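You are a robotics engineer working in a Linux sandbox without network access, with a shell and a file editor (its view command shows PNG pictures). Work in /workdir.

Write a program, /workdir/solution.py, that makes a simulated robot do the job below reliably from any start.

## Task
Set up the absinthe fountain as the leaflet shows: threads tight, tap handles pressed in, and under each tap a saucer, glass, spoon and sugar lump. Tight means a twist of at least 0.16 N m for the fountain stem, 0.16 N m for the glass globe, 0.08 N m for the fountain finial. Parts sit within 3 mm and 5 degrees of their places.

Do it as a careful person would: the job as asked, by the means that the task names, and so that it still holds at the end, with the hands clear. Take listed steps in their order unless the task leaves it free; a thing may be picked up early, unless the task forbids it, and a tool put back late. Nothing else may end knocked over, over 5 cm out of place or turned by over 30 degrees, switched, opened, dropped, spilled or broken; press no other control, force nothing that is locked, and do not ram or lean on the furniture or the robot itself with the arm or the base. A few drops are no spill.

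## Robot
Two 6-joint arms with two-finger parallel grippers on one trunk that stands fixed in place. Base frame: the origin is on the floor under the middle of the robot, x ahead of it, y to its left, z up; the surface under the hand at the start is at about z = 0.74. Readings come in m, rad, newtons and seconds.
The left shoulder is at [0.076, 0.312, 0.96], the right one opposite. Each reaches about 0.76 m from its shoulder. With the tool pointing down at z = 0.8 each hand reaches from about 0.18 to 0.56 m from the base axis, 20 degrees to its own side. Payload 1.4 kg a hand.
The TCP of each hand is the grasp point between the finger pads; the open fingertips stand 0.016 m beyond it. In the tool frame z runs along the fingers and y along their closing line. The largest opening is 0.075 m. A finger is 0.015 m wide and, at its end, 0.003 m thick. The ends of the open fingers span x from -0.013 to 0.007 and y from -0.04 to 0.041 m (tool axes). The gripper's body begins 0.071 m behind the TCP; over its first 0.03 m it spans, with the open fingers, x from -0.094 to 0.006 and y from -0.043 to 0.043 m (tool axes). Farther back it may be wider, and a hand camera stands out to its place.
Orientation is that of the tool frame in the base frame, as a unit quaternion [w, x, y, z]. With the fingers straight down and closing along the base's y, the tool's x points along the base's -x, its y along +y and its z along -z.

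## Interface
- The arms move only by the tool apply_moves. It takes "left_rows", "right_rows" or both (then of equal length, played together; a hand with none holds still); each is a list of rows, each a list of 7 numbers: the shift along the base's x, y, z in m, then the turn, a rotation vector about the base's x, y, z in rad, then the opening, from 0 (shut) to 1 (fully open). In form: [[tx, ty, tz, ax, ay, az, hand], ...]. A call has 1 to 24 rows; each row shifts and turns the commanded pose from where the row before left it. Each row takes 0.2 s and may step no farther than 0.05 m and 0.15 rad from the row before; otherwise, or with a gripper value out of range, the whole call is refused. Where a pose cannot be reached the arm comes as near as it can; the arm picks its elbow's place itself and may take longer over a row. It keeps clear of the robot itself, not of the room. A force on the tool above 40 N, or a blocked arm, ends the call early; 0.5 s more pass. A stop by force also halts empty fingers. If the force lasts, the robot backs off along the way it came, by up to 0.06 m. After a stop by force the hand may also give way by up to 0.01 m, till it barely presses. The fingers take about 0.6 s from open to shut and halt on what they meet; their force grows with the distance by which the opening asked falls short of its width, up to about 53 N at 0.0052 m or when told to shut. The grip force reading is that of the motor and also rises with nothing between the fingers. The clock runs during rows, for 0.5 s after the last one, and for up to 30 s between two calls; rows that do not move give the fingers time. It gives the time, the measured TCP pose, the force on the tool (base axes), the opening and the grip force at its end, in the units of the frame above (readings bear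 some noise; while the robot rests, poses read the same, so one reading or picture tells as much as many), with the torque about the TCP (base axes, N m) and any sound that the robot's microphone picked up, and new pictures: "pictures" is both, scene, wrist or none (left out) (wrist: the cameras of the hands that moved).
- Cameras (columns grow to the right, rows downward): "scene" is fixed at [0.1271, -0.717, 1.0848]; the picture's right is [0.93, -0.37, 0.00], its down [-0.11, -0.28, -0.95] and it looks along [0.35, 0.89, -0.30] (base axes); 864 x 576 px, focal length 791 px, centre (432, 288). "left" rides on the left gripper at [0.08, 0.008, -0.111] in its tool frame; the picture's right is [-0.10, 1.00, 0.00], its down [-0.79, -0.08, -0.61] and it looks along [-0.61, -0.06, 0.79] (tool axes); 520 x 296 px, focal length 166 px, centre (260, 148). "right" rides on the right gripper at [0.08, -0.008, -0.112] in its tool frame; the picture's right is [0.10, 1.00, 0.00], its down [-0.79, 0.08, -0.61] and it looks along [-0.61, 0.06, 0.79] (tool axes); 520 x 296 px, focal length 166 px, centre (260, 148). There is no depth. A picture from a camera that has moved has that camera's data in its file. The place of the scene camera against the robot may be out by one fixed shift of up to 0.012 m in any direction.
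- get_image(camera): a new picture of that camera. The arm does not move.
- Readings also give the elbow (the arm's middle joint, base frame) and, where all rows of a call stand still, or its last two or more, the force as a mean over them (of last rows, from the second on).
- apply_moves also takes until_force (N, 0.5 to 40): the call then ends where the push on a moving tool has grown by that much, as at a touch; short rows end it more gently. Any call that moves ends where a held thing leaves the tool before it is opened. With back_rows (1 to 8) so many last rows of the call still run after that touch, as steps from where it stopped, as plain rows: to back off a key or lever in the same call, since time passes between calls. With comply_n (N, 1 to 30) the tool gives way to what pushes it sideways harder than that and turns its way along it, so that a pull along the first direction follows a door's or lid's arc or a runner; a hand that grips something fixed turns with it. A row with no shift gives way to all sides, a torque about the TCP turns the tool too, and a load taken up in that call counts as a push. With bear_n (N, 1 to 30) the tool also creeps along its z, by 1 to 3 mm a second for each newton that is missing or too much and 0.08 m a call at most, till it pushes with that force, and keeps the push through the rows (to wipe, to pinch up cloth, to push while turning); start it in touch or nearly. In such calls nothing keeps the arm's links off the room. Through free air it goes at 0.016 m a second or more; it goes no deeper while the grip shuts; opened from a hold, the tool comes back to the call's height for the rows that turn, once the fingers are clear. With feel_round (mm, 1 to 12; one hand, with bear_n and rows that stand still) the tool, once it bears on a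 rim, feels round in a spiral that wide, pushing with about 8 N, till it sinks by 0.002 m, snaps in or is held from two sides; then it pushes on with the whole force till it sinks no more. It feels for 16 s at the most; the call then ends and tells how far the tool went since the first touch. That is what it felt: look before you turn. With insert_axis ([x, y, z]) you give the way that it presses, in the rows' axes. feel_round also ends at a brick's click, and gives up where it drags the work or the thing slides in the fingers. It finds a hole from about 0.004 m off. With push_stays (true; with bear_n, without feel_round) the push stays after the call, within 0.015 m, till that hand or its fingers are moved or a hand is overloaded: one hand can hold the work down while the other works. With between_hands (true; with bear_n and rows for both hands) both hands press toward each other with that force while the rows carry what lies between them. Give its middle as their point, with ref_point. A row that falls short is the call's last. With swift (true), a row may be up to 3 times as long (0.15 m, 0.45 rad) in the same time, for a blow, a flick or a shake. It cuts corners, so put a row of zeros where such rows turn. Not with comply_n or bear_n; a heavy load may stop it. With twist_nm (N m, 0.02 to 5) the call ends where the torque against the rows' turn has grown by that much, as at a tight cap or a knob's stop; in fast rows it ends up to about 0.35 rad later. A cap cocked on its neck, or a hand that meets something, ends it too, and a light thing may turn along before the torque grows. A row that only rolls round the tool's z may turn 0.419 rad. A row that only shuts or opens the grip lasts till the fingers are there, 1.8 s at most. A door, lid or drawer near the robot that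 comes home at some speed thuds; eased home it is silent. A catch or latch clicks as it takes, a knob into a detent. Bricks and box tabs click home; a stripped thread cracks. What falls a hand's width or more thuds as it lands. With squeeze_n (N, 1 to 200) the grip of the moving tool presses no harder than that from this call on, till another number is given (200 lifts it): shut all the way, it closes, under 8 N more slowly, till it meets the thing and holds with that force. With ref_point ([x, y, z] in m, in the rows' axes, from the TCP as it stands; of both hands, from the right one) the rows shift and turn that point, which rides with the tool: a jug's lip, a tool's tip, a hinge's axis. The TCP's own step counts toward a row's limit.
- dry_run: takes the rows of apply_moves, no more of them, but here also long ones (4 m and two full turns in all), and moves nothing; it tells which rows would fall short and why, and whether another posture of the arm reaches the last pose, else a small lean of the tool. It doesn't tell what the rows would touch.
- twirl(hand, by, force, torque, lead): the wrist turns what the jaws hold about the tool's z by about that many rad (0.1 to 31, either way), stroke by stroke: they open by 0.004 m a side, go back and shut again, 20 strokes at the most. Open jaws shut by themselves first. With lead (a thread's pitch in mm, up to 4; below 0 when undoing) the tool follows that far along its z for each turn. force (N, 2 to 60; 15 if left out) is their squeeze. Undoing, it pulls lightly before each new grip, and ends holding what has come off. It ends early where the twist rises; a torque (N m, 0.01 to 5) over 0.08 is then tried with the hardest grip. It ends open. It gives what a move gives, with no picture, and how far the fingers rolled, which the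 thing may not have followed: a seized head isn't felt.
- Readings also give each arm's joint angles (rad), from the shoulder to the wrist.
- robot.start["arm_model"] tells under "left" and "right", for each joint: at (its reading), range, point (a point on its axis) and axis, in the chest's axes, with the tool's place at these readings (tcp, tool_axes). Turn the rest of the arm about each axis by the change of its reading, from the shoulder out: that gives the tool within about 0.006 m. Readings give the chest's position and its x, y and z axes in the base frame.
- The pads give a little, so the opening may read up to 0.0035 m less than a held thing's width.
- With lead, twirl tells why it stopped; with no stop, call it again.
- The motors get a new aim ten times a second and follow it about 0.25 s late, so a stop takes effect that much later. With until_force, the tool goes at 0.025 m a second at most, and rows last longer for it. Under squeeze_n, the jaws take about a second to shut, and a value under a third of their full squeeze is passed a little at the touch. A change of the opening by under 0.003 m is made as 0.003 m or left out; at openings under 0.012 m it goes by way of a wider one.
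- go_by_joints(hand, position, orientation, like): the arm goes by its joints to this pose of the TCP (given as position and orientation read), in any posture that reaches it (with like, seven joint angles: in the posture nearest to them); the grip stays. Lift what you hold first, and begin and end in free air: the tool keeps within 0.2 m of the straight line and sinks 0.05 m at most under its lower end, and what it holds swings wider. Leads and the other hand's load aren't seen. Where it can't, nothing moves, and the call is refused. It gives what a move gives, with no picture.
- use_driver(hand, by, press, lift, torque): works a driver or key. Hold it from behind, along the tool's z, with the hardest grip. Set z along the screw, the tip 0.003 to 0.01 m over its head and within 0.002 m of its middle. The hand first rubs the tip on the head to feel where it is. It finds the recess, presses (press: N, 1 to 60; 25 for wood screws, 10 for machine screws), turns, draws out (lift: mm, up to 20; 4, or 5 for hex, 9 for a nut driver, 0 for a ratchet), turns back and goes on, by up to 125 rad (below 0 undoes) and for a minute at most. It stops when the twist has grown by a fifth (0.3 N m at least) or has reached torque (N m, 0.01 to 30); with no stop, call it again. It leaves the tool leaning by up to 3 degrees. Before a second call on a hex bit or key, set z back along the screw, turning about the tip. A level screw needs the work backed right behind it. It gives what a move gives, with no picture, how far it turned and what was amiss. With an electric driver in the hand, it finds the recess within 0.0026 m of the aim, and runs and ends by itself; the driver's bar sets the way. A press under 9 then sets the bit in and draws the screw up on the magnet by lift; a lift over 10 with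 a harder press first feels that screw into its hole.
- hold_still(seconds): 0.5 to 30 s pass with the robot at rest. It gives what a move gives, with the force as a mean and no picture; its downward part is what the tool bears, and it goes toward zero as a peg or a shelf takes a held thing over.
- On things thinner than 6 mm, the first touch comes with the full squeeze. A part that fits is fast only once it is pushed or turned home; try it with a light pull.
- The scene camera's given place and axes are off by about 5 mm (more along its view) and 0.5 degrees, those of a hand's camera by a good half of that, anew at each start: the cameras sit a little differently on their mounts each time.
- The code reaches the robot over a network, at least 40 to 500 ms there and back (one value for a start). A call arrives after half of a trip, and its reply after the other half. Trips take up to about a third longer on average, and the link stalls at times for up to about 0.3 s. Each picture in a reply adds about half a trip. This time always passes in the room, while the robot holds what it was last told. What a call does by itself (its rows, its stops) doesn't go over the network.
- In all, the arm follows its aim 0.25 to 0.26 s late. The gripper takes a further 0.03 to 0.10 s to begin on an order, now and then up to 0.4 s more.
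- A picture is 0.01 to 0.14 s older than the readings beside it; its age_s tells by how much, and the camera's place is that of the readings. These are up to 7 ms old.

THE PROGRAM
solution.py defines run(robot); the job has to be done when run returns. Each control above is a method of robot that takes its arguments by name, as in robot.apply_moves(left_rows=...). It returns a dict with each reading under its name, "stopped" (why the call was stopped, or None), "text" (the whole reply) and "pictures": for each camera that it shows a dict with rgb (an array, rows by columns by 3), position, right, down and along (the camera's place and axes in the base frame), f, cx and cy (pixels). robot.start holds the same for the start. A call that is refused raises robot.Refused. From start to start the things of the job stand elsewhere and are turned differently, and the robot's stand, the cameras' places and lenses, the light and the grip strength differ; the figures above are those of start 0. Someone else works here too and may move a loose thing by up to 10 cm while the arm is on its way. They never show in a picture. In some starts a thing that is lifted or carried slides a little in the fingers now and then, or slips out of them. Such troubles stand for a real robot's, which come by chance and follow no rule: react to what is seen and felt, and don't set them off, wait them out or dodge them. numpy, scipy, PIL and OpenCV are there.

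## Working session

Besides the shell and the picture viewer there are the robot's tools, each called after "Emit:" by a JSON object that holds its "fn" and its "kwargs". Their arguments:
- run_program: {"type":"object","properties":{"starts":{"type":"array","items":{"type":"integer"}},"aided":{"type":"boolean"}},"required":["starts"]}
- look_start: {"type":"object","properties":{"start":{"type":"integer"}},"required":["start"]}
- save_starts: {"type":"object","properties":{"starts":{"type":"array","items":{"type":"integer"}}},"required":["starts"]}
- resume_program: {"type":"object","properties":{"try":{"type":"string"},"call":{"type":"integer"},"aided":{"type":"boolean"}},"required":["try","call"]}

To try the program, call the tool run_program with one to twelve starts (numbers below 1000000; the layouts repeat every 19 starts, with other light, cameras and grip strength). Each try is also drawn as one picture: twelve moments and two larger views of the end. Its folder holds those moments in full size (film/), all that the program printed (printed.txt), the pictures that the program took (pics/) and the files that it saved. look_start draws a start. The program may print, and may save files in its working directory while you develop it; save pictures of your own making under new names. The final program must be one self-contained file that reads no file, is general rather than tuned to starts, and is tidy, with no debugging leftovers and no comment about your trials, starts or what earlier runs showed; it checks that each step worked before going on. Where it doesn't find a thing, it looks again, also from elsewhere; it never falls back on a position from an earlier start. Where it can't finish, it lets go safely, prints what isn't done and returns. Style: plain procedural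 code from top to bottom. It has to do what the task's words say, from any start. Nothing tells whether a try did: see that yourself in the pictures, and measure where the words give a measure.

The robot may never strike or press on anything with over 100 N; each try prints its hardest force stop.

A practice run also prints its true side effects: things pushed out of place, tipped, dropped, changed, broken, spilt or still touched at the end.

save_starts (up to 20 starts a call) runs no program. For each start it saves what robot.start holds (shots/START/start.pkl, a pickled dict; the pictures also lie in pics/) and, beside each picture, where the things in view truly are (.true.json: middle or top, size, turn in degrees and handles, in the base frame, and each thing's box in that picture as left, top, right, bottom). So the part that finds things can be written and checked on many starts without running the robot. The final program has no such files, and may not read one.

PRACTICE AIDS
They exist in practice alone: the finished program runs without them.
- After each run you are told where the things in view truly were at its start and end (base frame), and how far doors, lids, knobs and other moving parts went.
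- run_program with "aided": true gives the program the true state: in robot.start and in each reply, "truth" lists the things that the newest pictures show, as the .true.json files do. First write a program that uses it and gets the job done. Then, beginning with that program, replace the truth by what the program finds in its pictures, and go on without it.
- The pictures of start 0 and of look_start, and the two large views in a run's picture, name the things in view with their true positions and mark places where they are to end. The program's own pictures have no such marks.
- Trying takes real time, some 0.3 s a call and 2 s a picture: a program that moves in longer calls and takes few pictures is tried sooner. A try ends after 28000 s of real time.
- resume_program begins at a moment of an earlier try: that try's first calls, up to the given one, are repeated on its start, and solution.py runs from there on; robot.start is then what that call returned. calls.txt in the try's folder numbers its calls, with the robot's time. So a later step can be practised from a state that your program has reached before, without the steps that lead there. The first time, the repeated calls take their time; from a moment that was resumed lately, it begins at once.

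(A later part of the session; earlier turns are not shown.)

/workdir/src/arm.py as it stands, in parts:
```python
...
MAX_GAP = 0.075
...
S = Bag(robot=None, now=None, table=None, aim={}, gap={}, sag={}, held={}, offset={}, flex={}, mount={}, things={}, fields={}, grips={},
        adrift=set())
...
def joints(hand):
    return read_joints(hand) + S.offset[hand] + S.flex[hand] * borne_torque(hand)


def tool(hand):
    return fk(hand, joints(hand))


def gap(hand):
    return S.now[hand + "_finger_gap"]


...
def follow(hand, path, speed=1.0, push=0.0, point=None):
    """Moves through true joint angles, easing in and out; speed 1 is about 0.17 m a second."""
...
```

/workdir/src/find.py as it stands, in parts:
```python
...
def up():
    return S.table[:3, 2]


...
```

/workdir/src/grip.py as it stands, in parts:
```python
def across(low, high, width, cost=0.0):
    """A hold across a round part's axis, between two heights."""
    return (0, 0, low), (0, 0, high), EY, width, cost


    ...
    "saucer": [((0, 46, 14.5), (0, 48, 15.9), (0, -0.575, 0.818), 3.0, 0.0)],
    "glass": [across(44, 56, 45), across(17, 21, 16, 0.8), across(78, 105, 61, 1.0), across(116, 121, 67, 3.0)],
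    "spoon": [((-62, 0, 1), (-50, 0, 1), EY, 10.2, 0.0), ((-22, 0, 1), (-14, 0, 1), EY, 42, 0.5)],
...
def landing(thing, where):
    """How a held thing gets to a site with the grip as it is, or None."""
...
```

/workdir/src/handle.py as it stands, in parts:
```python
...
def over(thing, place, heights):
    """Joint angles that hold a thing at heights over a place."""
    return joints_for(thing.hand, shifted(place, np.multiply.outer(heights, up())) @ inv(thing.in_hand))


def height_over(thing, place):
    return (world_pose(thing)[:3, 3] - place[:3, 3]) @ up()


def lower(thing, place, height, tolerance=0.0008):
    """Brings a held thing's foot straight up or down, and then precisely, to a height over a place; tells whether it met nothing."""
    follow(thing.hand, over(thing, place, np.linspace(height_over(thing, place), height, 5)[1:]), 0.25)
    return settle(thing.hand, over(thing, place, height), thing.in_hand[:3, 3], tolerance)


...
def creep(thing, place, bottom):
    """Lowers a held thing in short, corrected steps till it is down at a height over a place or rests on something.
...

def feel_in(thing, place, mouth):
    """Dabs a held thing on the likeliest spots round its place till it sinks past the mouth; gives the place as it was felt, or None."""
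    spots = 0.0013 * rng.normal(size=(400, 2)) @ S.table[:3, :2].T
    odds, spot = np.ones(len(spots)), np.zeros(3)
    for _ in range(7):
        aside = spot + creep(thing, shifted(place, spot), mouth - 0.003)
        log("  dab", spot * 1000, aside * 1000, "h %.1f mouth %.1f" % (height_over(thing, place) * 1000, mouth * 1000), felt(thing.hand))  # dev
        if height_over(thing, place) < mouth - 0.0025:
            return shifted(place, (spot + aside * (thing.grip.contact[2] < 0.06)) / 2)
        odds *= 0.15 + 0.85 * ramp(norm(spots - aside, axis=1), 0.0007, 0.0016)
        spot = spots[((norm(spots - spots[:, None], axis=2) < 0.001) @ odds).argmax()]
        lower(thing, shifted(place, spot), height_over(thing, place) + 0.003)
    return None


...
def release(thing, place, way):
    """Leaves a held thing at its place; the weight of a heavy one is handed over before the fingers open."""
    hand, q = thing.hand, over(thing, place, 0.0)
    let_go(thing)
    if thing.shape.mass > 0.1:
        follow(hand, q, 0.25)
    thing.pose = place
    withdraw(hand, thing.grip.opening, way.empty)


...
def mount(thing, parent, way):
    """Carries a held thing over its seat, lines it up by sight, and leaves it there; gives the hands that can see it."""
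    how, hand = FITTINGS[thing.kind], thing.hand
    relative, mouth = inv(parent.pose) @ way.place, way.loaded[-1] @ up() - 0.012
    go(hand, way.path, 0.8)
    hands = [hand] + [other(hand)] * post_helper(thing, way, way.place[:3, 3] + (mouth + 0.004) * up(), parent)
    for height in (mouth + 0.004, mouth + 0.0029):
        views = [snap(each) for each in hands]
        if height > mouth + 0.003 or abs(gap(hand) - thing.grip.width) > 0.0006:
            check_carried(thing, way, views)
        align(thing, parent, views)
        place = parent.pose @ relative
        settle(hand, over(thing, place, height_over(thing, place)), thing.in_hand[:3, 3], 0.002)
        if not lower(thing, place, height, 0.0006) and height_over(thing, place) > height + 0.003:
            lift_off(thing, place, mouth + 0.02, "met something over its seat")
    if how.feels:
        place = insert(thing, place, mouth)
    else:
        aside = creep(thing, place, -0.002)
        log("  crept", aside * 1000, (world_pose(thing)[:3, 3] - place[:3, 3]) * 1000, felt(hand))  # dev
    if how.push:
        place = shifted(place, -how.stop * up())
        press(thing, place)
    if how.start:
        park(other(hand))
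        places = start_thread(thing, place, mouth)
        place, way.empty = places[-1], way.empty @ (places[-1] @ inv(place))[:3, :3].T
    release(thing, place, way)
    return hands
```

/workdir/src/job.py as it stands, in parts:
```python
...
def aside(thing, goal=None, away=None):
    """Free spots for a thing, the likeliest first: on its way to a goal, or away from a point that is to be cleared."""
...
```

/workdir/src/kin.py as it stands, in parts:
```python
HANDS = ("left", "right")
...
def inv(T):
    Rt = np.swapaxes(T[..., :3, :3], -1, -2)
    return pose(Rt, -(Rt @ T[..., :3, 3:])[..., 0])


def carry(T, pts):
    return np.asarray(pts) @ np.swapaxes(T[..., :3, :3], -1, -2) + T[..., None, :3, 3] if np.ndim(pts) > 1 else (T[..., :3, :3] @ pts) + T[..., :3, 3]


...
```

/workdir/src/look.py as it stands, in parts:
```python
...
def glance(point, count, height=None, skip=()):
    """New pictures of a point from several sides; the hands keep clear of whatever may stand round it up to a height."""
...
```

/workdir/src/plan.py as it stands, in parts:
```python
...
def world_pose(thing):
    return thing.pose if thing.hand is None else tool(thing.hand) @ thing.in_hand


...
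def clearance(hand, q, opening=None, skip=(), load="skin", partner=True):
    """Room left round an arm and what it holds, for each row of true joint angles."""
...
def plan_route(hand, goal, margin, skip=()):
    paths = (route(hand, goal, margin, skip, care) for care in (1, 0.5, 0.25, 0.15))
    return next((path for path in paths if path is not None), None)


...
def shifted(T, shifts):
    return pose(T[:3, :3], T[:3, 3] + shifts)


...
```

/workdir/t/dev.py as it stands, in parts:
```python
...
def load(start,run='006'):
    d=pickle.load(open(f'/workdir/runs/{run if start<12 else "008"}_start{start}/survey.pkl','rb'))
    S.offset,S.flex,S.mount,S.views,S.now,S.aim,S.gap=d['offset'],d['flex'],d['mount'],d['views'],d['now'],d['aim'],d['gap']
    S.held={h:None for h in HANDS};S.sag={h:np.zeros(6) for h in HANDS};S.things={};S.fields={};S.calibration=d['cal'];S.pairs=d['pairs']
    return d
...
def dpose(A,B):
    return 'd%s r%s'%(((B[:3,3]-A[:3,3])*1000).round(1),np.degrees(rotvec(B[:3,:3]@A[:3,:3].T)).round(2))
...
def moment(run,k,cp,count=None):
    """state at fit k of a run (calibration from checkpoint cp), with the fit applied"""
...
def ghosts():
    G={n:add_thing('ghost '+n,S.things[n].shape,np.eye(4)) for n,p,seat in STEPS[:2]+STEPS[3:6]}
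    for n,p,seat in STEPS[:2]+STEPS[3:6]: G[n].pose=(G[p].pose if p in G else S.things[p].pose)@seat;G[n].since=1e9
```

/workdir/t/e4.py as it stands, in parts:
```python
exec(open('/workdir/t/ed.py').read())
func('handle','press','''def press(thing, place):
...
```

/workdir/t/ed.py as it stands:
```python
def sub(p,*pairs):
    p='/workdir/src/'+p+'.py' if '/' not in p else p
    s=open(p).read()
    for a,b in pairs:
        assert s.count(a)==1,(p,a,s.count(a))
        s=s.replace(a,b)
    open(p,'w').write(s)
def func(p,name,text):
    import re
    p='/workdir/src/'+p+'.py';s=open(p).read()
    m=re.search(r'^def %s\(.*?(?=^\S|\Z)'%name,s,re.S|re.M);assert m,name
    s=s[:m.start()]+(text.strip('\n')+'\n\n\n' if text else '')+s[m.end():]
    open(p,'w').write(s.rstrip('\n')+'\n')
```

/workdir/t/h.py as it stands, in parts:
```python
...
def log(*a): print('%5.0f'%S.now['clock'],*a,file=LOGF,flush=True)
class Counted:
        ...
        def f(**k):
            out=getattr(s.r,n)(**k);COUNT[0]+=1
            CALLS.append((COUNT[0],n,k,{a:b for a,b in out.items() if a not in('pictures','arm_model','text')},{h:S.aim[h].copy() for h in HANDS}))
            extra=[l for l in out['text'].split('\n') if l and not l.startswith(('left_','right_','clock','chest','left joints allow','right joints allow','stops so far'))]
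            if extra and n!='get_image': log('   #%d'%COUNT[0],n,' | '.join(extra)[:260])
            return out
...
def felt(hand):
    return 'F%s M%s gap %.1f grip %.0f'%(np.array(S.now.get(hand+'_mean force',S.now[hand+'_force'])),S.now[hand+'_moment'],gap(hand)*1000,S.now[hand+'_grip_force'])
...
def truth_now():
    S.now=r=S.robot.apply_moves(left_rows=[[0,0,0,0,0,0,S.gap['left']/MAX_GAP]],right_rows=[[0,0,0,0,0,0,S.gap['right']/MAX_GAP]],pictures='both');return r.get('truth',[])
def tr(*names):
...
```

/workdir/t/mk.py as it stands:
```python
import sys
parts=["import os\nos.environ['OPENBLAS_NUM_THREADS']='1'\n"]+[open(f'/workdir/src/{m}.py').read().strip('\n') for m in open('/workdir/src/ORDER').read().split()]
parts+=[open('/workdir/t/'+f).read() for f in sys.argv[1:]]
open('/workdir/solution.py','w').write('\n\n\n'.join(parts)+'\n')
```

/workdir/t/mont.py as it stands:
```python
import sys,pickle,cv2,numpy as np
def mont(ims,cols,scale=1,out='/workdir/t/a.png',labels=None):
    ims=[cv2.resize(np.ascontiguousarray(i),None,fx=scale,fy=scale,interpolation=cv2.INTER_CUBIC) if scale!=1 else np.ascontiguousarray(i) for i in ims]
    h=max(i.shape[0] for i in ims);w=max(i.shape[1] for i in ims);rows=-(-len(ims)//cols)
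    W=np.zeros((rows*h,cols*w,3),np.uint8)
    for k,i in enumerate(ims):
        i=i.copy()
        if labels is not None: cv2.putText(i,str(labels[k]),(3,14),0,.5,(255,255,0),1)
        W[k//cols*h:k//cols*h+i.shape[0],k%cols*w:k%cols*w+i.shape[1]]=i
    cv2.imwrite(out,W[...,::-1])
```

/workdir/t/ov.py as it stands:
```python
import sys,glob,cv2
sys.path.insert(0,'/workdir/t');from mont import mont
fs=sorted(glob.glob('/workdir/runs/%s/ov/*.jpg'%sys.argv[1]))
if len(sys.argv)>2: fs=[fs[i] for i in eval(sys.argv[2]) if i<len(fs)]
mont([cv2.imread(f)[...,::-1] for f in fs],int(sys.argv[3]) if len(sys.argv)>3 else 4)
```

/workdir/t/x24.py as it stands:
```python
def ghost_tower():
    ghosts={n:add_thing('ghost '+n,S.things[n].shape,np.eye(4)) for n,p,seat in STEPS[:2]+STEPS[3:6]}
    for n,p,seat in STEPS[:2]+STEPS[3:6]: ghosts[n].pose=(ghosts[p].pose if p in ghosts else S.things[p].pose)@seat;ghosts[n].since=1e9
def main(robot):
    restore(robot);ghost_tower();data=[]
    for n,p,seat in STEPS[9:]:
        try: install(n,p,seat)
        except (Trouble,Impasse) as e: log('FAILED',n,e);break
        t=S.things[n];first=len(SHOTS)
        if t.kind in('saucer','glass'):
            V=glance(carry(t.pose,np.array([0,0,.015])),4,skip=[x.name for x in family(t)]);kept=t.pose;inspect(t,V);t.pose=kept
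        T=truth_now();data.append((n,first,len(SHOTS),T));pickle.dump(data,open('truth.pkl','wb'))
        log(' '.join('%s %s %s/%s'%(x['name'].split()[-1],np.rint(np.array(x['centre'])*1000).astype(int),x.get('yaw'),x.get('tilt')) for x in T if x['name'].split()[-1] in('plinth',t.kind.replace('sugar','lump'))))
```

View /workdir/t/a.png

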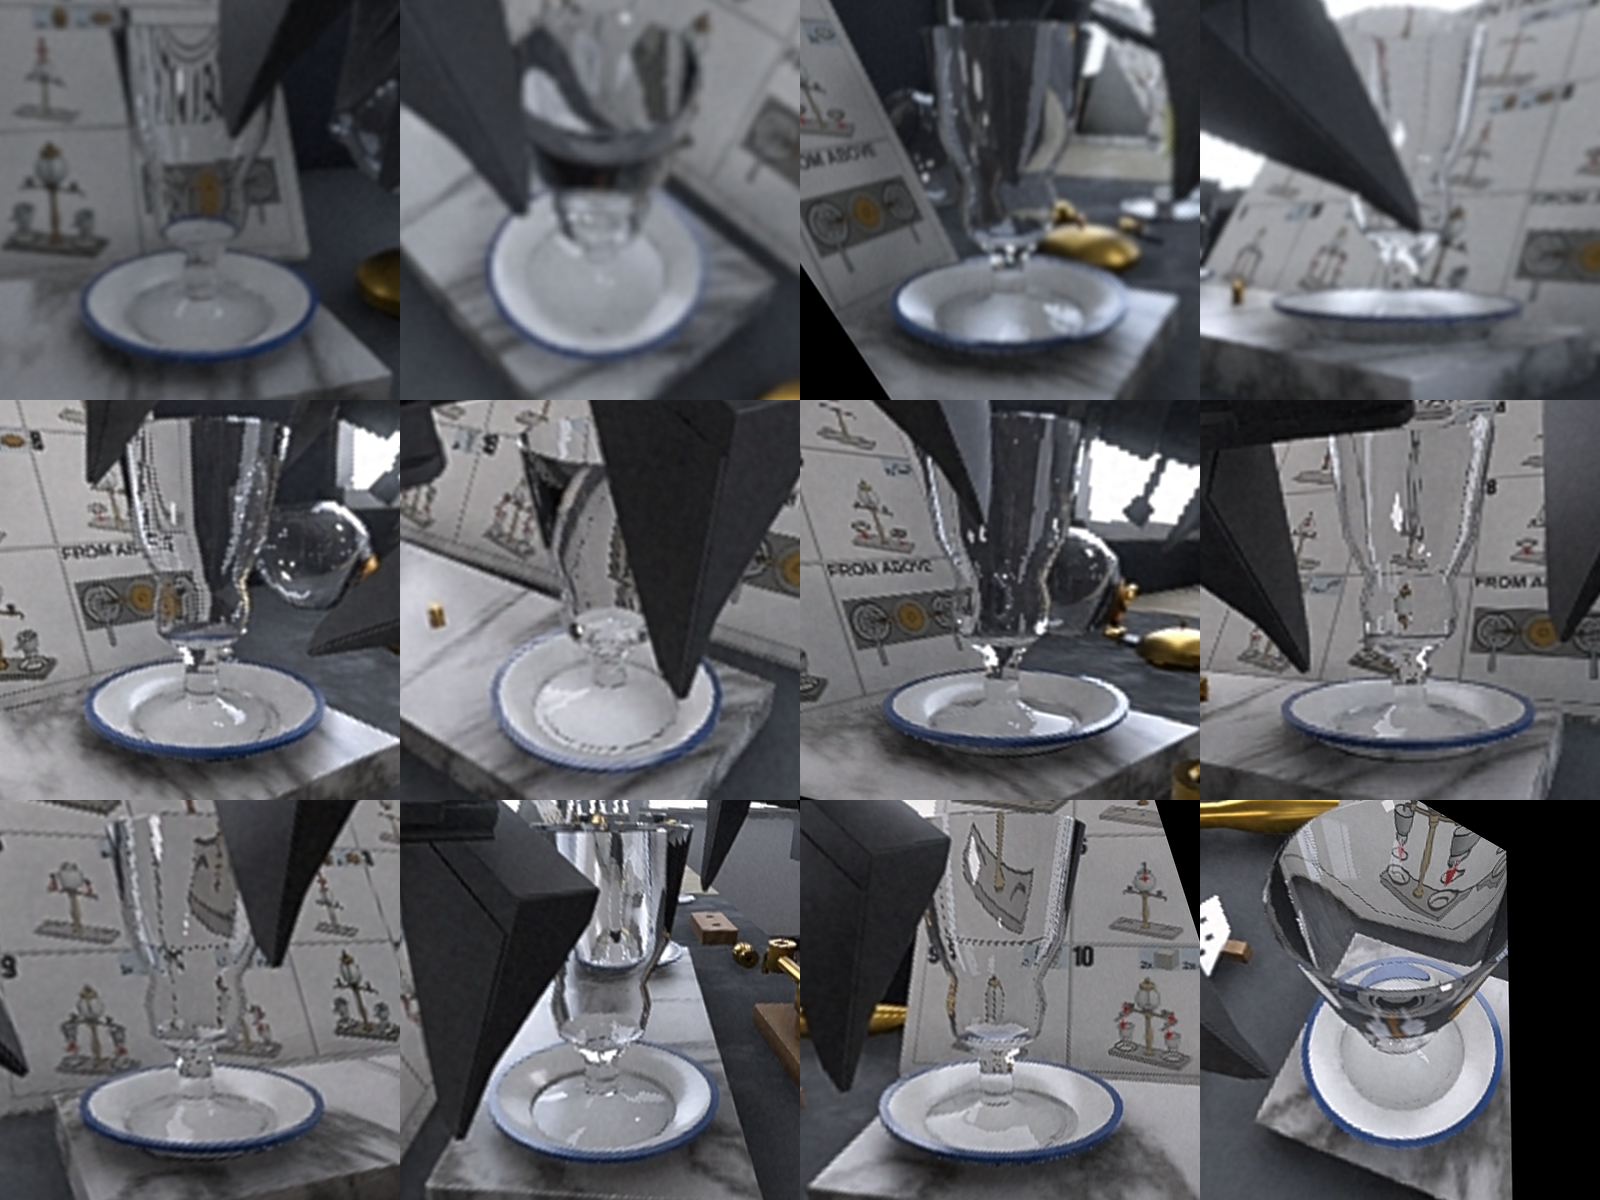

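```bash
cd /workdir; grep "glass" runs/037_start3/log.txt | grep -v TROUBLE | cut -c1-150 | tail -6; cat > t/g9.py <<'EOF'
exec(open('/workdir/t/dev.py').read())
k=int(sys.argv[1]);f,th,V=moment('037_start3',k,None)
for n in list(S.things):
    if n.startswith('ghost'): del S.things[n]
ghosts();C=pickle.load(open('runs/037_start3/calls.pkl','rb'));S.now=[c for c in C if c[1]!='get_image'][-1][3];S.gap={h:gap(h) for h in HANDS};park=lambda h:None
th.grip.contact=carry(inv(th.in_hand),carry(f.start,th.grip.contact))
print(dpose(f.start,f.place),clearance('left',joints('left')),world_pose(th)[:3,2:].T)
for sp in aside(th)[:8]:
    w=landing(th,sp);print(sp.origin,w is not None,w and plan_route('left',over(th,w.place,w.loaded[-1]@up()),.027) is not None)
EOF
python3 t/g9.py $(grep "\] hold" runs/037_start3/log.txt | tail -1 | sed 's/.*  \[\([0-9]*\)\] hold.*/\1/')
```

```text
  265   [43] place glass 1 d[0.3 -0.2 0. ] r[0. 0. -0.] sup [19 14] [219 228]
  272   [44] place glass 1 d[0.1 -0.  0. ] r[-0. 0. -0.] sup [18 13 15] [265 224 219]
  279   [45] hold glass 1 d[-0.3 0. -0.1] r[-0.  0.1 0. ] sup [14] [178]
  308   [46] hold glass 1 d[0.3 -0.  0.1] r[0. -0.1 -0. ] sup [15 17] [190 175]
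  308   [47] hold again glass 1 d[0.5 -0.1 -0.3] r[-0. -0.2 -0. ] sup [28 33] [258 197]
  319 FAILED glass 1 there is no spot to put the glass 1 down
d[ 0.5 -0.1 -0.3] r[-0.03 -0.16 -0.04] [0.027] [[0.832 0.41  0.374]
 [0.378 0.127 0.828]]
[0.351 0.042 0.739] False None
[0.512 0.004 0.736] False None
[0.369 0.026 0.739] False None
[0.361 0.02  0.739] False None
[0.384 0.029 0.738] False None
[0.337 0.029 0.739] False None
[0.349 0.027 0.739] False None
[0.381 0.028 0.738] False None
```

```bash
cd /workdir; python3 t/ov.py 037_start3 "[44,45,46,47]" 4
```

```text
(no output)
```

View /workdir/t/a.png

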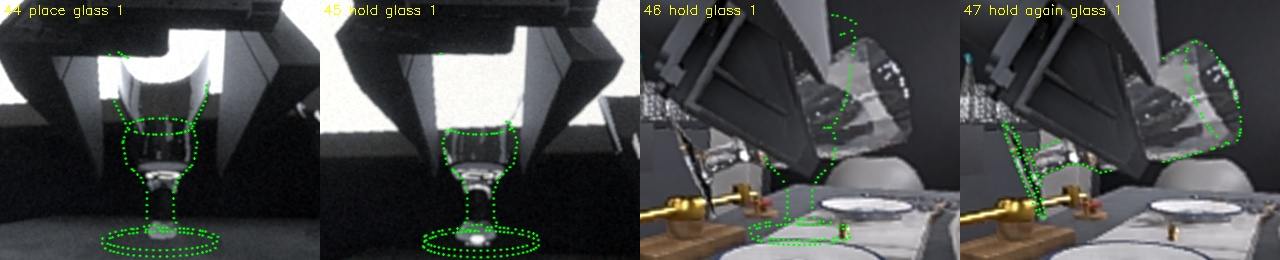

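```bash
cd /workdir; python3 - <<'EOF'
exec(open('/workdir/t/ed.py').read())
sub('grip',('[across(44, 56, 45), across(17, 21, 16, 0.8), across(78, 105, 61, 1.0), across(116, 121, 67, 3.0)]','[across(84, 105, 62), across(84, 105, 62), across(116, 121, 67, 2.0)]'))
sub('handle',('''        aside = creep(thing, place, -0.002)
        log("  crept", aside * 1000, (world_pose(thing)[:3, 3] - place[:3, 3]) * 1000, felt(hand))  # dev
''','''        place = touch_down(thing, place)
'''),
('''def feel_in(''','''def touch_down(thing, place):
    """Feels at what height a held thing meets its place, and centres it just over that; gives the place at that height."""
    creep(thing, place, -0.003)
    log("  crept", (world_pose(thing)[:3, 3] - place[:3, 3]) * 1000, felt(thing.hand))  # dev
    place = shifted(place, min(height_over(thing, place), 0.003) * up())
    lower(thing, place, 0.0012, 0.0006)
    log("  centred", (world_pose(thing)[:3, 3] - place[:3, 3]) * 1000, felt(thing.hand))  # dev
    return place


def feel_in('''),
('''        follow(hand, q, 0.25)
    thing.pose = place
''','''        follow(hand, q, 0.25)
        log("  handed", (carry(tool(hand), thing.in_hand[:3, 3]) - place[:3, 3]) * 1000, felt(hand))  # dev
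    thing.pose = place
'''))
sub('t/h.py',("S.gap['left']/MAX_GAP]],right_rows=[[0,0,0,0,0,0,S.gap['right']/MAX_GAP]]","min(1,S.gap['left']/MAX_GAP)]],right_rows=[[0,0,0,0,0,0,min(1,S.gap['right']/MAX_GAP)]]"))
sub('t/x24.py',("V=glance(carry(t.pose,np.array([0,0,.015])),4,","V=glance(carry(t.pose,np.array([0,0,.015])),5 if t.kind=='glass' else 2,"))
EOF
python3 t/mk.py h.py x24.py
```

```text
(no output)
```

Emit:
{"fn": "run_program", "kwargs": {"starts": [1,3,5,7,13,15,17,18], "aided": true}}

```text
start 1: the program ran to its end; ended at 25 s after 20 calls; force stops 0; side effects: af saucer0 is still touched; picture: runs/038_start1/film.png
truly, at the start (base frame, m): marble plinth middle [0.492, 0.233, 0.756], turned -90.0 degrees; tap bar middle [0.341, 0.214, 0.777], turned -90.0 degrees; rubber washer middle [0.346, 0.426, 0.757], turned -81.0 degrees; ice guard middle [0.595, -0.063, 0.796], turned 95.0 degrees; fountain lid middle [0.482, -0.031, 0.758], turned -32.0 degrees; bistro saucer middle [0.348, 0.733, 0.75], turned 97.0 degrees; absinthe glass middle [0.642, 0.68, 0.802], turned 104.0 degrees; absinthe spoon middle [0.471, 0.603, 0.753], turned 177.0 degrees; sugar lump middle [0.459, -0.26, 0.752], turned -135.0 degrees; bistro saucer middle [0.499, 0.732, 0.75], turned 138.0 degrees; absinthe glass middle [0.655, 0.778, 0.802], turned -13.0 degrees; absinthe spoon middle [0.468, 0.523, 0.753], turned 177.0 degrees; sugar lump middle [0.442, -0.29, 0.752], turned -105.0 degrees; fountain stem middle [0.649, 0.481, 0.76], turned -57.0 degrees; glass globe middle [0.7, -0.074, 0.81], turned -86.0 degrees; fountain finial middle [0.419, -0.176, 0.751], turned -164.0 degrees
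truly, at the end (base frame, m): marble plinth middle [0.492, 0.233, 0.756], turned -90.0 degrees; tap bar middle [0.341, 0.214, 0.777], turned -90.0 degrees; rubber washer middle [0.346, 0.426, 0.757], turned -81.0 degrees; ice guard middle [0.595, -0.063, 0.796], turned 95.0 degrees; fountain lid middle [0.482, -0.031, 0.758], turned -32.0 degrees; bistro saucer middle [0.362, 0.735, 0.791], turned 101.0 degrees; absinthe glass middle [0.642, 0.68, 0.802], turned 104.0 degrees; absinthe spoon middle [0.471, 0.603, 0.753], turned 177.0 degrees; sugar lump middle [0.459, -0.26, 0.752], turned -135.0 degrees; bistro saucer middle [0.499, 0.732, 0.75], turned 138.0 degrees; absinthe glass middle [0.655, 0.778, 0.802], turned -13.0 degrees; absinthe spoon middle [0.468, 0.523, 0.753], turned 177.0 degrees; sugar lump middle [0.442, -0.29, 0.752], turned -105.0 degrees; fountain stem middle [0.649, 0.481, 0.76], turned -57.0 degrees; glass globe middle [0.7, -0.074, 0.81], turned -86.0 degrees; fountain finial middle [0.419, -0.176, 0.751], turned -164.0 degrees

start 3: the program ran to its end; ended at 1173 s after 643 calls; force stops 0; side effects: none; picture: runs/038_start3/film.png
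truly, at the start (base frame, m): marble plinth middle [0.444, 0.275, 0.756], turned -93.0 degrees; tap bar middle [0.307, 0.257, 0.777], turned -102.0 degrees; rubber washer middle [0.306, 0.457, 0.757], turned -79.0 degrees; ice guard middle [0.455, -0.071, 0.796], turned 166.0 degrees; fountain lid middle [0.538, -0.276, 0.758], turned -125.0 degrees; bistro saucer middle [0.341, 0.729, 0.75], turned 118.0 degrees; absinthe glass middle [0.629, 0.566, 0.802], turned 93.0 degrees; absinthe spoon middle [0.494, 0.593, 0.753], turned 169.0 degrees; sugar lump middle [0.374, -0.245, 0.752], turned -130.0 degrees; bistro saucer middle [0.49, 0.728, 0.75], turned -174.0 degrees; absinthe glass middle [0.608, 0.681, 0.802], turned 0.0 degrees; absinthe spoon middle [0.479, 0.514, 0.753], turned 169.0 degrees; sugar lump middle [0.359, -0.276, 0.752], turned -100.0 degrees; fountain stem middle [0.685, 0.487, 0.86], turned -84.0 degrees; glass globe middle [0.624, -0.062, 0.81], turned -96.0 degrees; fountain finial middle [0.304, 0.069, 0.751], turned 120.0 degrees
truly, at the end (base frame, m): marble plinth middle [0.444, 0.275, 0.756], turned -93.0 degrees; tap bar middle [0.307, 0.257, 0.777], turned -102.0 degrees; rubber washer middle [0.306, 0.457, 0.757], turned -79.0 degrees; ice guard middle [0.455, -0.071, 0.796], turned 166.0 degrees; fountain lid middle [0.538, -0.276, 0.758], turned -125.0 degrees; bistro saucer middle [0.437, 0.157, 0.765], turned 40.0 degrees; absinthe glass middle [0.448, 0.392, 0.822], turned 60.0 degrees; absinthe spoon middle [0.42, 0.393, 0.886], turned 177.0 degrees; sugar lump middle [0.374, -0.245, 0.752], turned -130.0 degrees; bistro saucer middle [0.45, 0.393, 0.765], turned 131.0 degrees; absinthe glass middle [0.436, 0.158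, 0.822], turned -26.0 degrees; absinthe spoon middle [0.404, 0.161, 0.886], turned 176.0 degrees; sugar lump middle [0.435, 0.158, 0.895], turned -4.0 degrees; fountain stem middle [0.685, 0.487, 0.86], turned -84.0 degrees; glass globe middle [0.624, -0.062, 0.81], turned -96.0 degrees; fountain finial middle [0.304, 0.069, 0.751], turned 120.0 degrees
truly, parts that move: blind bar slides from 0 (shut) to 1167 (open) mm: 392 at the start, 392 to 392 on the way, 392 at the end

start 5: the program ran to its end; ended at 1052 s after 670 calls; force stops 0; side effects: none; picture: runs/038_start5/film.png
truly, at the start (base frame, m): marble plinth middle [0.481, 0.224, 0.756], turned -90.0 degrees; tap bar middle [0.351, 0.246, 0.777], turned -85.0 degrees; rubber washer middle [0.35, 0.442, 0.757], turned -110.0 degrees; ice guard middle [0.468, -0.293, 0.796], turned 174.0 degrees; fountain lid middle [0.493, -0.024, 0.758], turned -107.0 degrees; bistro saucer middle [0.417, 0.741, 0.75], turned -84.0 degrees; absinthe glass middle [0.665, 0.591, 0.802], turned 6.0 degrees; absinthe spoon middle [0.526, 0.564, 0.753], turned 178.0 degrees; sugar lump middle [0.474, -0.186, 0.752], turned -92.0 degrees; bistro saucer middle [0.547, 0.713, 0.75], turned -97.0 degrees; absinthe glass middle [0.67, 0.727, 0.802], turned 0.0 degrees; absinthe spoon middle [0.523, 0.484, 0.753], turned 178.0 degrees; sugar lump middle [0.482, -0.219, 0.752], turned -62.0 degrees; fountain stem middle [0.718, 0.498, 0.86], turned -155.0 degrees; glass globe middle [0.679, -0.152, 0.797], turned 169.0 degrees; fountain finial middle [0.545, -0.116, 0.751], turned -4.0 degrees
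truly, at the end (base frame, m): marble plinth middle [0.481, 0.224, 0.756], turned -90.0 degrees; tap bar middle [0.351, 0.246, 0.777], turned -85.0 degrees; rubber washer middle [0.35, 0.442, 0.757], turned -110.0 degrees; ice guard middle [0.468, -0.293, 0.796], turned 174.0 degrees; fountain lid middle [0.493, -0.024, 0.758], turned -107.0 degrees; bistro saucer middle [0.481, 0.344, 0.765], turned -119.0 degrees; absinthe glass middle [0.478, 0.345, 0.822], turned -14.0 degrees; absinthe spoon middle [0.447, 0.345, 0.886], turned -179.0 degrees; sugar lump middle [0.478, 0.346, 0.895], turned -180.0 degrees; absinthe glass middle [0.476, 0.107, 0.822], turned -41.0 degrees; absinthe spoon middle [0.445, 0.108, 0.886], turned -179.0 degrees; sugar lump middle [0.477, 0.108, 0.895], turned 90.0 degrees; fountain stem middle [0.718, 0.498, 0.86], turned -155.0 degrees; glass globe middle [0.679, -0.152, 0.797], turned 169.0 degrees; fountain finial middle [0.545, -0.116, 0.751], turned -4.0 degrees; tap holder middle [0.351, 0.246, 0.761], turned -85.0 degrees

start 7: the program ran to its end; ended at 774 s after 502 calls; force stops 0; side effects: none; picture: runs/038_start7/film.png
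truly, at the start (base frame, m): marble plinth middle [0.377, 0.149, 0.756], turned -89.0 degrees; tap bar middle [0.269, 0.203, 0.777], turned -88.0 degrees; rubber washer middle [0.281, 0.442, 0.757], turned -88.0 degrees; ice guard middle [0.379, -0.206, 0.796], turned 140.0 degrees; fountain lid middle [0.403, -0.087, 0.758], turned -84.0 degrees; bistro saucer middle [0.298, 0.659, 0.75], turned 92.0 degrees; absinthe glass middle [0.596, 0.569, 0.802], turned -106.0 degrees; absinthe spoon middle [0.411, 0.517, 0.753], turned 179.0 degrees; sugar lump middle [0.272, -0.257, 0.752], turned -116.0 degrees; bistro saucer middle [0.444, 0.69, 0.75], turned -81.0 degrees; absinthe glass middle [0.584, 0.676, 0.802], turned -91.0 degrees; absinthe spoon middle [0.409, 0.437, 0.753], turned 179.0 degrees; sugar lump middle [0.266, -0.29, 0.752], turned -86.0 degrees; fountain stem middle [0.619, 0.447, 0.86], turned -122.0 degrees; glass globe middle [0.525, -0.212, 0.797], turned 170.0 degrees; fountain finial middle [0.627, -0.338, 0.751], turned -2.0 degrees
truly, at the end (base frame, m): marble plinth middle [0.377, 0.149, 0.756], turned -89.0 degrees; tap bar middle [0.269, 0.203, 0.777], turned -88.0 degrees; rubber washer middle [0.281, 0.442, 0.757], turned -88.0 degrees; ice guard middle [0.379, -0.206, 0.796], turned 140.0 degrees; fountain lid middle [0.403, -0.087, 0.758], turned -84.0 degrees; bistro saucer middle [0.378, 0.031, 0.765], turned 5.0 degrees; absinthe glass middle [0.374, 0.267, 0.822], turned 171.0 degrees; absinthe spoon middle [0.346, 0.031, 0.886], turned -179.0 degrees; sugar lump middle [0.377, 0.267, 0.895], turned -89.0 degrees; bistro saucer middle [0.374, 0.268, 0.765], turned -121.0 degrees; absinthe glass middle [0.376, 0.031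, 0.822], turned -115.0 degrees; absinthe spoon middle [0.344, 0.266, 0.886], turned -179.0 degrees; sugar lump middle [0.377, 0.031, 0.895], turned 91.0 degrees; fountain stem middle [0.619, 0.447, 0.86], turned -122.0 degrees; glass globe middle [0.525, -0.212, 0.797], turned 170.0 degrees; fountain finial middle [0.627, -0.338, 0.751], turned -2.0 degrees

start 13: the program ran to its end; ended at 1066 s after 640 calls; force stops 0; side effects: none; picture: runs/038_start13/film.png
truly, at the start (base frame, m): marble plinth middle [0.388, 0.259, 0.756], turned -88.0 degrees; tap bar middle [0.262, 0.285, 0.777], turned -97.0 degrees; rubber washer middle [0.281, 0.514, 0.757], turned -80.0 degrees; ice guard middle [0.575, -0.282, 0.796], turned -77.0 degrees; fountain lid middle [0.349, 0.025, 0.758], turned 175.0 degrees; bistro saucer middle [0.298, 0.745, 0.75], turned -8.0 degrees; absinthe glass middle [0.566, 0.553, 0.802], turned -144.0 degrees; absinthe spoon middle [0.406, 0.583, 0.753], turned 178.0 degrees; sugar lump middle [0.275, -0.237, 0.752], turned -103.0 degrees; bistro saucer middle [0.445, 0.726, 0.75], turned -82.0 degrees; absinthe glass middle [0.575, 0.779, 0.802], turned 95.0 degrees; absinthe spoon middle [0.403, 0.504, 0.753], turned 178.0 degrees; sugar lump middle [0.276, -0.271, 0.752], turned -73.0 degrees; fountain stem middle [0.559, 0.695, 0.759], turned 27.0 degrees; glass globe middle [0.502, -0.112, 0.797], turned 62.0 degrees; fountain finial middle [0.413, -0.25, 0.751], turned 154.0 degrees
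truly, at the end (base frame, m): marble plinth middle [0.388, 0.259, 0.756], turned -88.0 degrees; tap bar middle [0.262, 0.285, 0.777], turned -97.0 degrees; rubber washer middle [0.281, 0.514, 0.757], turned -80.0 degrees; ice guard middle [0.575, -0.282, 0.796], turned -77.0 degrees; fountain lid middle [0.349, 0.025, 0.758], turned 175.0 degrees; bistro saucer middle [0.385, 0.376, 0.765], turned -127.0 degrees; absinthe glass middle [0.382, 0.377, 0.822], turned 173.0 degrees; absinthe spoon middle [0.359, 0.141, 0.886], turned -178.0 degrees; sugar lump middle [0.384, 0.375, 0.895], turned 91.0 degrees; bistro saucer middle [0.389, 0.14, 0.765], turned -100.0 degrees; absinthe glass middle [0.389, 0.14, 0.822], turned 57.0 degrees; absinthe spoon middle [0.353, 0.373, 0.886], turned -178.0 degrees; sugar lump middle [0.391, 0.141, 0.895], turned 92.0 degrees; fountain stem middle [0.559, 0.695, 0.759], turned 27.0 degrees; glass globe middle [0.502, -0.112, 0.797], turned 62.0 degrees; fountain finial middle [0.413, -0.25, 0.751], turned 154.0 degrees

start 15: the program ran to its end; ended at 851 s after 574 calls; force stops 0; side effects: none; picture: runs/038_start15/film.png
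truly, at the start (base frame, m): marble plinth middle [0.437, 0.319, 0.756], turned -94.0 degrees; tap bar middle [0.299, 0.215, 0.777], turned -92.0 degrees; rubber washer middle [0.303, 0.428, 0.757], turned -66.0 degrees; ice guard middle [0.636, -0.226, 0.796], turned -113.0 degrees; fountain lid middle [0.489, -0.096, 0.758], turned 95.0 degrees; bistro saucer middle [0.363, 0.786, 0.75], turned -97.0 degrees; absinthe glass middle [0.639, 0.63, 0.802], turned -154.0 degrees; absinthe spoon middle [0.422, 0.649, 0.753], turned -167.0 degrees; sugar lump middle [0.329, -0.117, 0.752], turned -116.0 degrees; bistro saucer middle [0.485, 0.77, 0.75], turned -90.0 degrees; absinthe glass middle [0.592, 0.776, 0.802], turned -81.0 degrees; absinthe spoon middle [0.441, 0.571, 0.753], turned -167.0 degrees; sugar lump middle [0.322, -0.15, 0.752], turned -86.0 degrees; fountain stem middle [0.667, 0.533, 0.86], turned -90.0 degrees; glass globe middle [0.666, -0.097, 0.797], turned -141.0 degrees; fountain finial middle [0.437, 0.026, 0.751], turned 75.0 degrees
truly, at the end (base frame, m): marble plinth middle [0.437, 0.319, 0.756], turned -94.0 degrees; tap bar middle [0.299, 0.215, 0.777], turned -92.0 degrees; rubber washer middle [0.303, 0.428, 0.757], turned -66.0 degrees; ice guard middle [0.636, -0.226, 0.796], turned -113.0 degrees; fountain lid middle [0.489, -0.096, 0.758], turned 95.0 degrees; bistro saucer middle [0.444, 0.436, 0.765], turned -147.0 degrees; absinthe glass middle [0.442, 0.435, 0.822], turned -168.0 degrees; absinthe spoon middle [0.413, 0.437, 0.886], turned 176.0 degrees; sugar lump middle [0.445, 0.434, 0.895], turned -94.0 degrees; bistro saucer middle [0.43, 0.202, 0.765], turned -84.0 degrees; absinthe glass middle [0.429, 0.202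, 0.822], turned -105.0 degrees; absinthe spoon middle [0.396, 0.206, 0.886], turned 176.0 degrees; fountain stem middle [0.667, 0.533, 0.86], turned -90.0 degrees; fountain finial middle [0.437, 0.026, 0.751], turned 75.0 degrees; tap handle middle [0.491, -0.221, 0.748], turned -149.0 degrees; washer holder middle [0.303, 0.428, 0.751], turned -66.0 degrees

start 17: the program ran to its end; ended at 823 s after 538 calls; force stops 0; side effects: none; picture: runs/038_start17/film.png
truly, at the start (base frame, m): marble plinth middle [0.445, 0.243, 0.756], turned -94.0 degrees; tap bar middle [0.312, 0.284, 0.777], turned -90.0 degrees; rubber washer middle [0.324, 0.477, 0.757], turned -92.0 degrees; ice guard middle [0.535, -0.251, 0.796], turned 71.0 degrees; fountain lid middle [0.457, -0.018, 0.758], turned -170.0 degrees; bistro saucer middle [0.301, 0.714, 0.75], turned -42.0 degrees; absinthe glass middle [0.603, 0.619, 0.802], turned -107.0 degrees; absinthe spoon middle [0.455, 0.587, 0.753], turned -177.0 degrees; sugar lump middle [0.337, -0.202, 0.752], turned -98.0 degrees; bistro saucer middle [0.471, 0.722, 0.75], turned 149.0 degrees; absinthe glass middle [0.626, 0.729, 0.802], turned 159.0 degrees; absinthe spoon middle [0.459, 0.507, 0.753], turned -177.0 degrees; sugar lump middle [0.341, -0.236, 0.752], turned -68.0 degrees; fountain stem middle [0.683, 0.51, 0.86], turned -147.0 degrees; glass globe middle [0.647, -0.13, 0.797], turned 179.0 degrees; fountain finial middle [0.491, -0.116, 0.751], turned 14.0 degrees
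truly, at the end (base frame, m): marble plinth middle [0.445, 0.243, 0.756], turned -94.0 degrees; tap bar middle [0.312, 0.284, 0.777], turned -90.0 degrees; rubber washer middle [0.324, 0.477, 0.757], turned -92.0 degrees; ice guard middle [0.535, -0.251, 0.796], turned 71.0 degrees; fountain lid middle [0.457, -0.018, 0.758], turned -170.0 degrees; bistro saucer middle [0.435, 0.125, 0.765], turned -120.0 degrees; absinthe glass middle [0.434, 0.126, 0.822], turned -142.0 degrees; absinthe spoon middle [0.42, 0.36, 0.886], turned 176.0 degrees; sugar lump middle [0.452, 0.358, 0.895], turned 87.0 degrees; bistro saucer middle [0.453, 0.36, 0.765], turned 111.0 degrees; absinthe glass middle [0.452, 0.36, 0.822], turned 95.0 degrees; absinthe spoon middle [0.404, 0.13, 0.886], turned 176.0 degrees; sugar lump middle [0.436, 0.128, 0.895], turned -4.0 degrees; fountain stem middle [0.683, 0.51, 0.86], turned -147.0 degrees; glass globe middle [0.647, -0.13, 0.797], turned 179.0 degrees; fountain finial middle [0.491, -0.116, 0.751], turned 14.0 degrees

start 18: the program ran to its end; ended at 830 s after 578 calls; force stops 0; side effects: none; picture: runs/038_start18/film.png
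truly, at the start (base frame, m): marble plinth middle [0.393, 0.266, 0.756], turned -84.0 degrees; tap bar middle [0.262, 0.212, 0.777], turned -92.0 degrees; rubber washer middle [0.25, 0.408, 0.757], turned -97.0 degrees; ice guard middle [0.437, -0.261, 0.796], turned -172.0 degrees; fountain lid middle [0.36, -0.027, 0.758], turned 148.0 degrees; bistro saucer middle [0.28, 0.75, 0.75], turned -30.0 degrees; absinthe glass middle [0.542, 0.624, 0.802], turned -84.0 degrees; absinthe spoon middle [0.388, 0.611, 0.753], turned -177.0 degrees; sugar lump middle [0.326, -0.159, 0.752], turned -96.0 degrees; bistro saucer middle [0.432, 0.744, 0.75], turned -93.0 degrees; absinthe glass middle [0.579, 0.72, 0.802], turned 100.0 degrees; absinthe spoon middle [0.392, 0.531, 0.753], turned -177.0 degrees; sugar lump middle [0.331, -0.193, 0.752], turned -66.0 degrees; fountain stem middle [0.602, 0.51, 0.86], turned 175.0 degrees; glass globe middle [0.621, -0.075, 0.797], turned -80.0 degrees; fountain finial middle [0.481, -0.102, 0.751], turned -75.0 degrees
truly, at the end (base frame, m): marble plinth middle [0.393, 0.266, 0.756], turned -84.0 degrees; tap bar middle [0.262, 0.212, 0.777], turned -92.0 degrees; rubber washer middle [0.25, 0.408, 0.757], turned -97.0 degrees; ice guard middle [0.437, -0.261, 0.796], turned -172.0 degrees; fountain lid middle [0.36, -0.027, 0.758], turned 148.0 degrees; bistro saucer middle [0.383, 0.384, 0.765], turned 141.0 degrees; absinthe glass middle [0.403, 0.145, 0.822], turned 11.0 degrees; absinthe spoon middle [0.35, 0.38, 0.886], turned -174.0 degrees; sugar lump middle [0.381, 0.384, 0.895], turned -174.0 degrees; bistro saucer middle [0.404, 0.148, 0.765], turned -138.0 degrees; absinthe glass middle [0.38, 0.384, 0.822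], turned 43.0 degrees; absinthe spoon middle [0.373, 0.144, 0.886], turned -173.0 degrees; sugar lump middle [0.405, 0.145, 0.895], turned 6.0 degrees; fountain stem middle [0.602, 0.51, 0.86], turned 175.0 degrees; glass globe middle [0.621, -0.075, 0.797], turned -80.0 degrees; tap handle middle [0.595, -0.214, 0.748], turned -61.0 degrees
```

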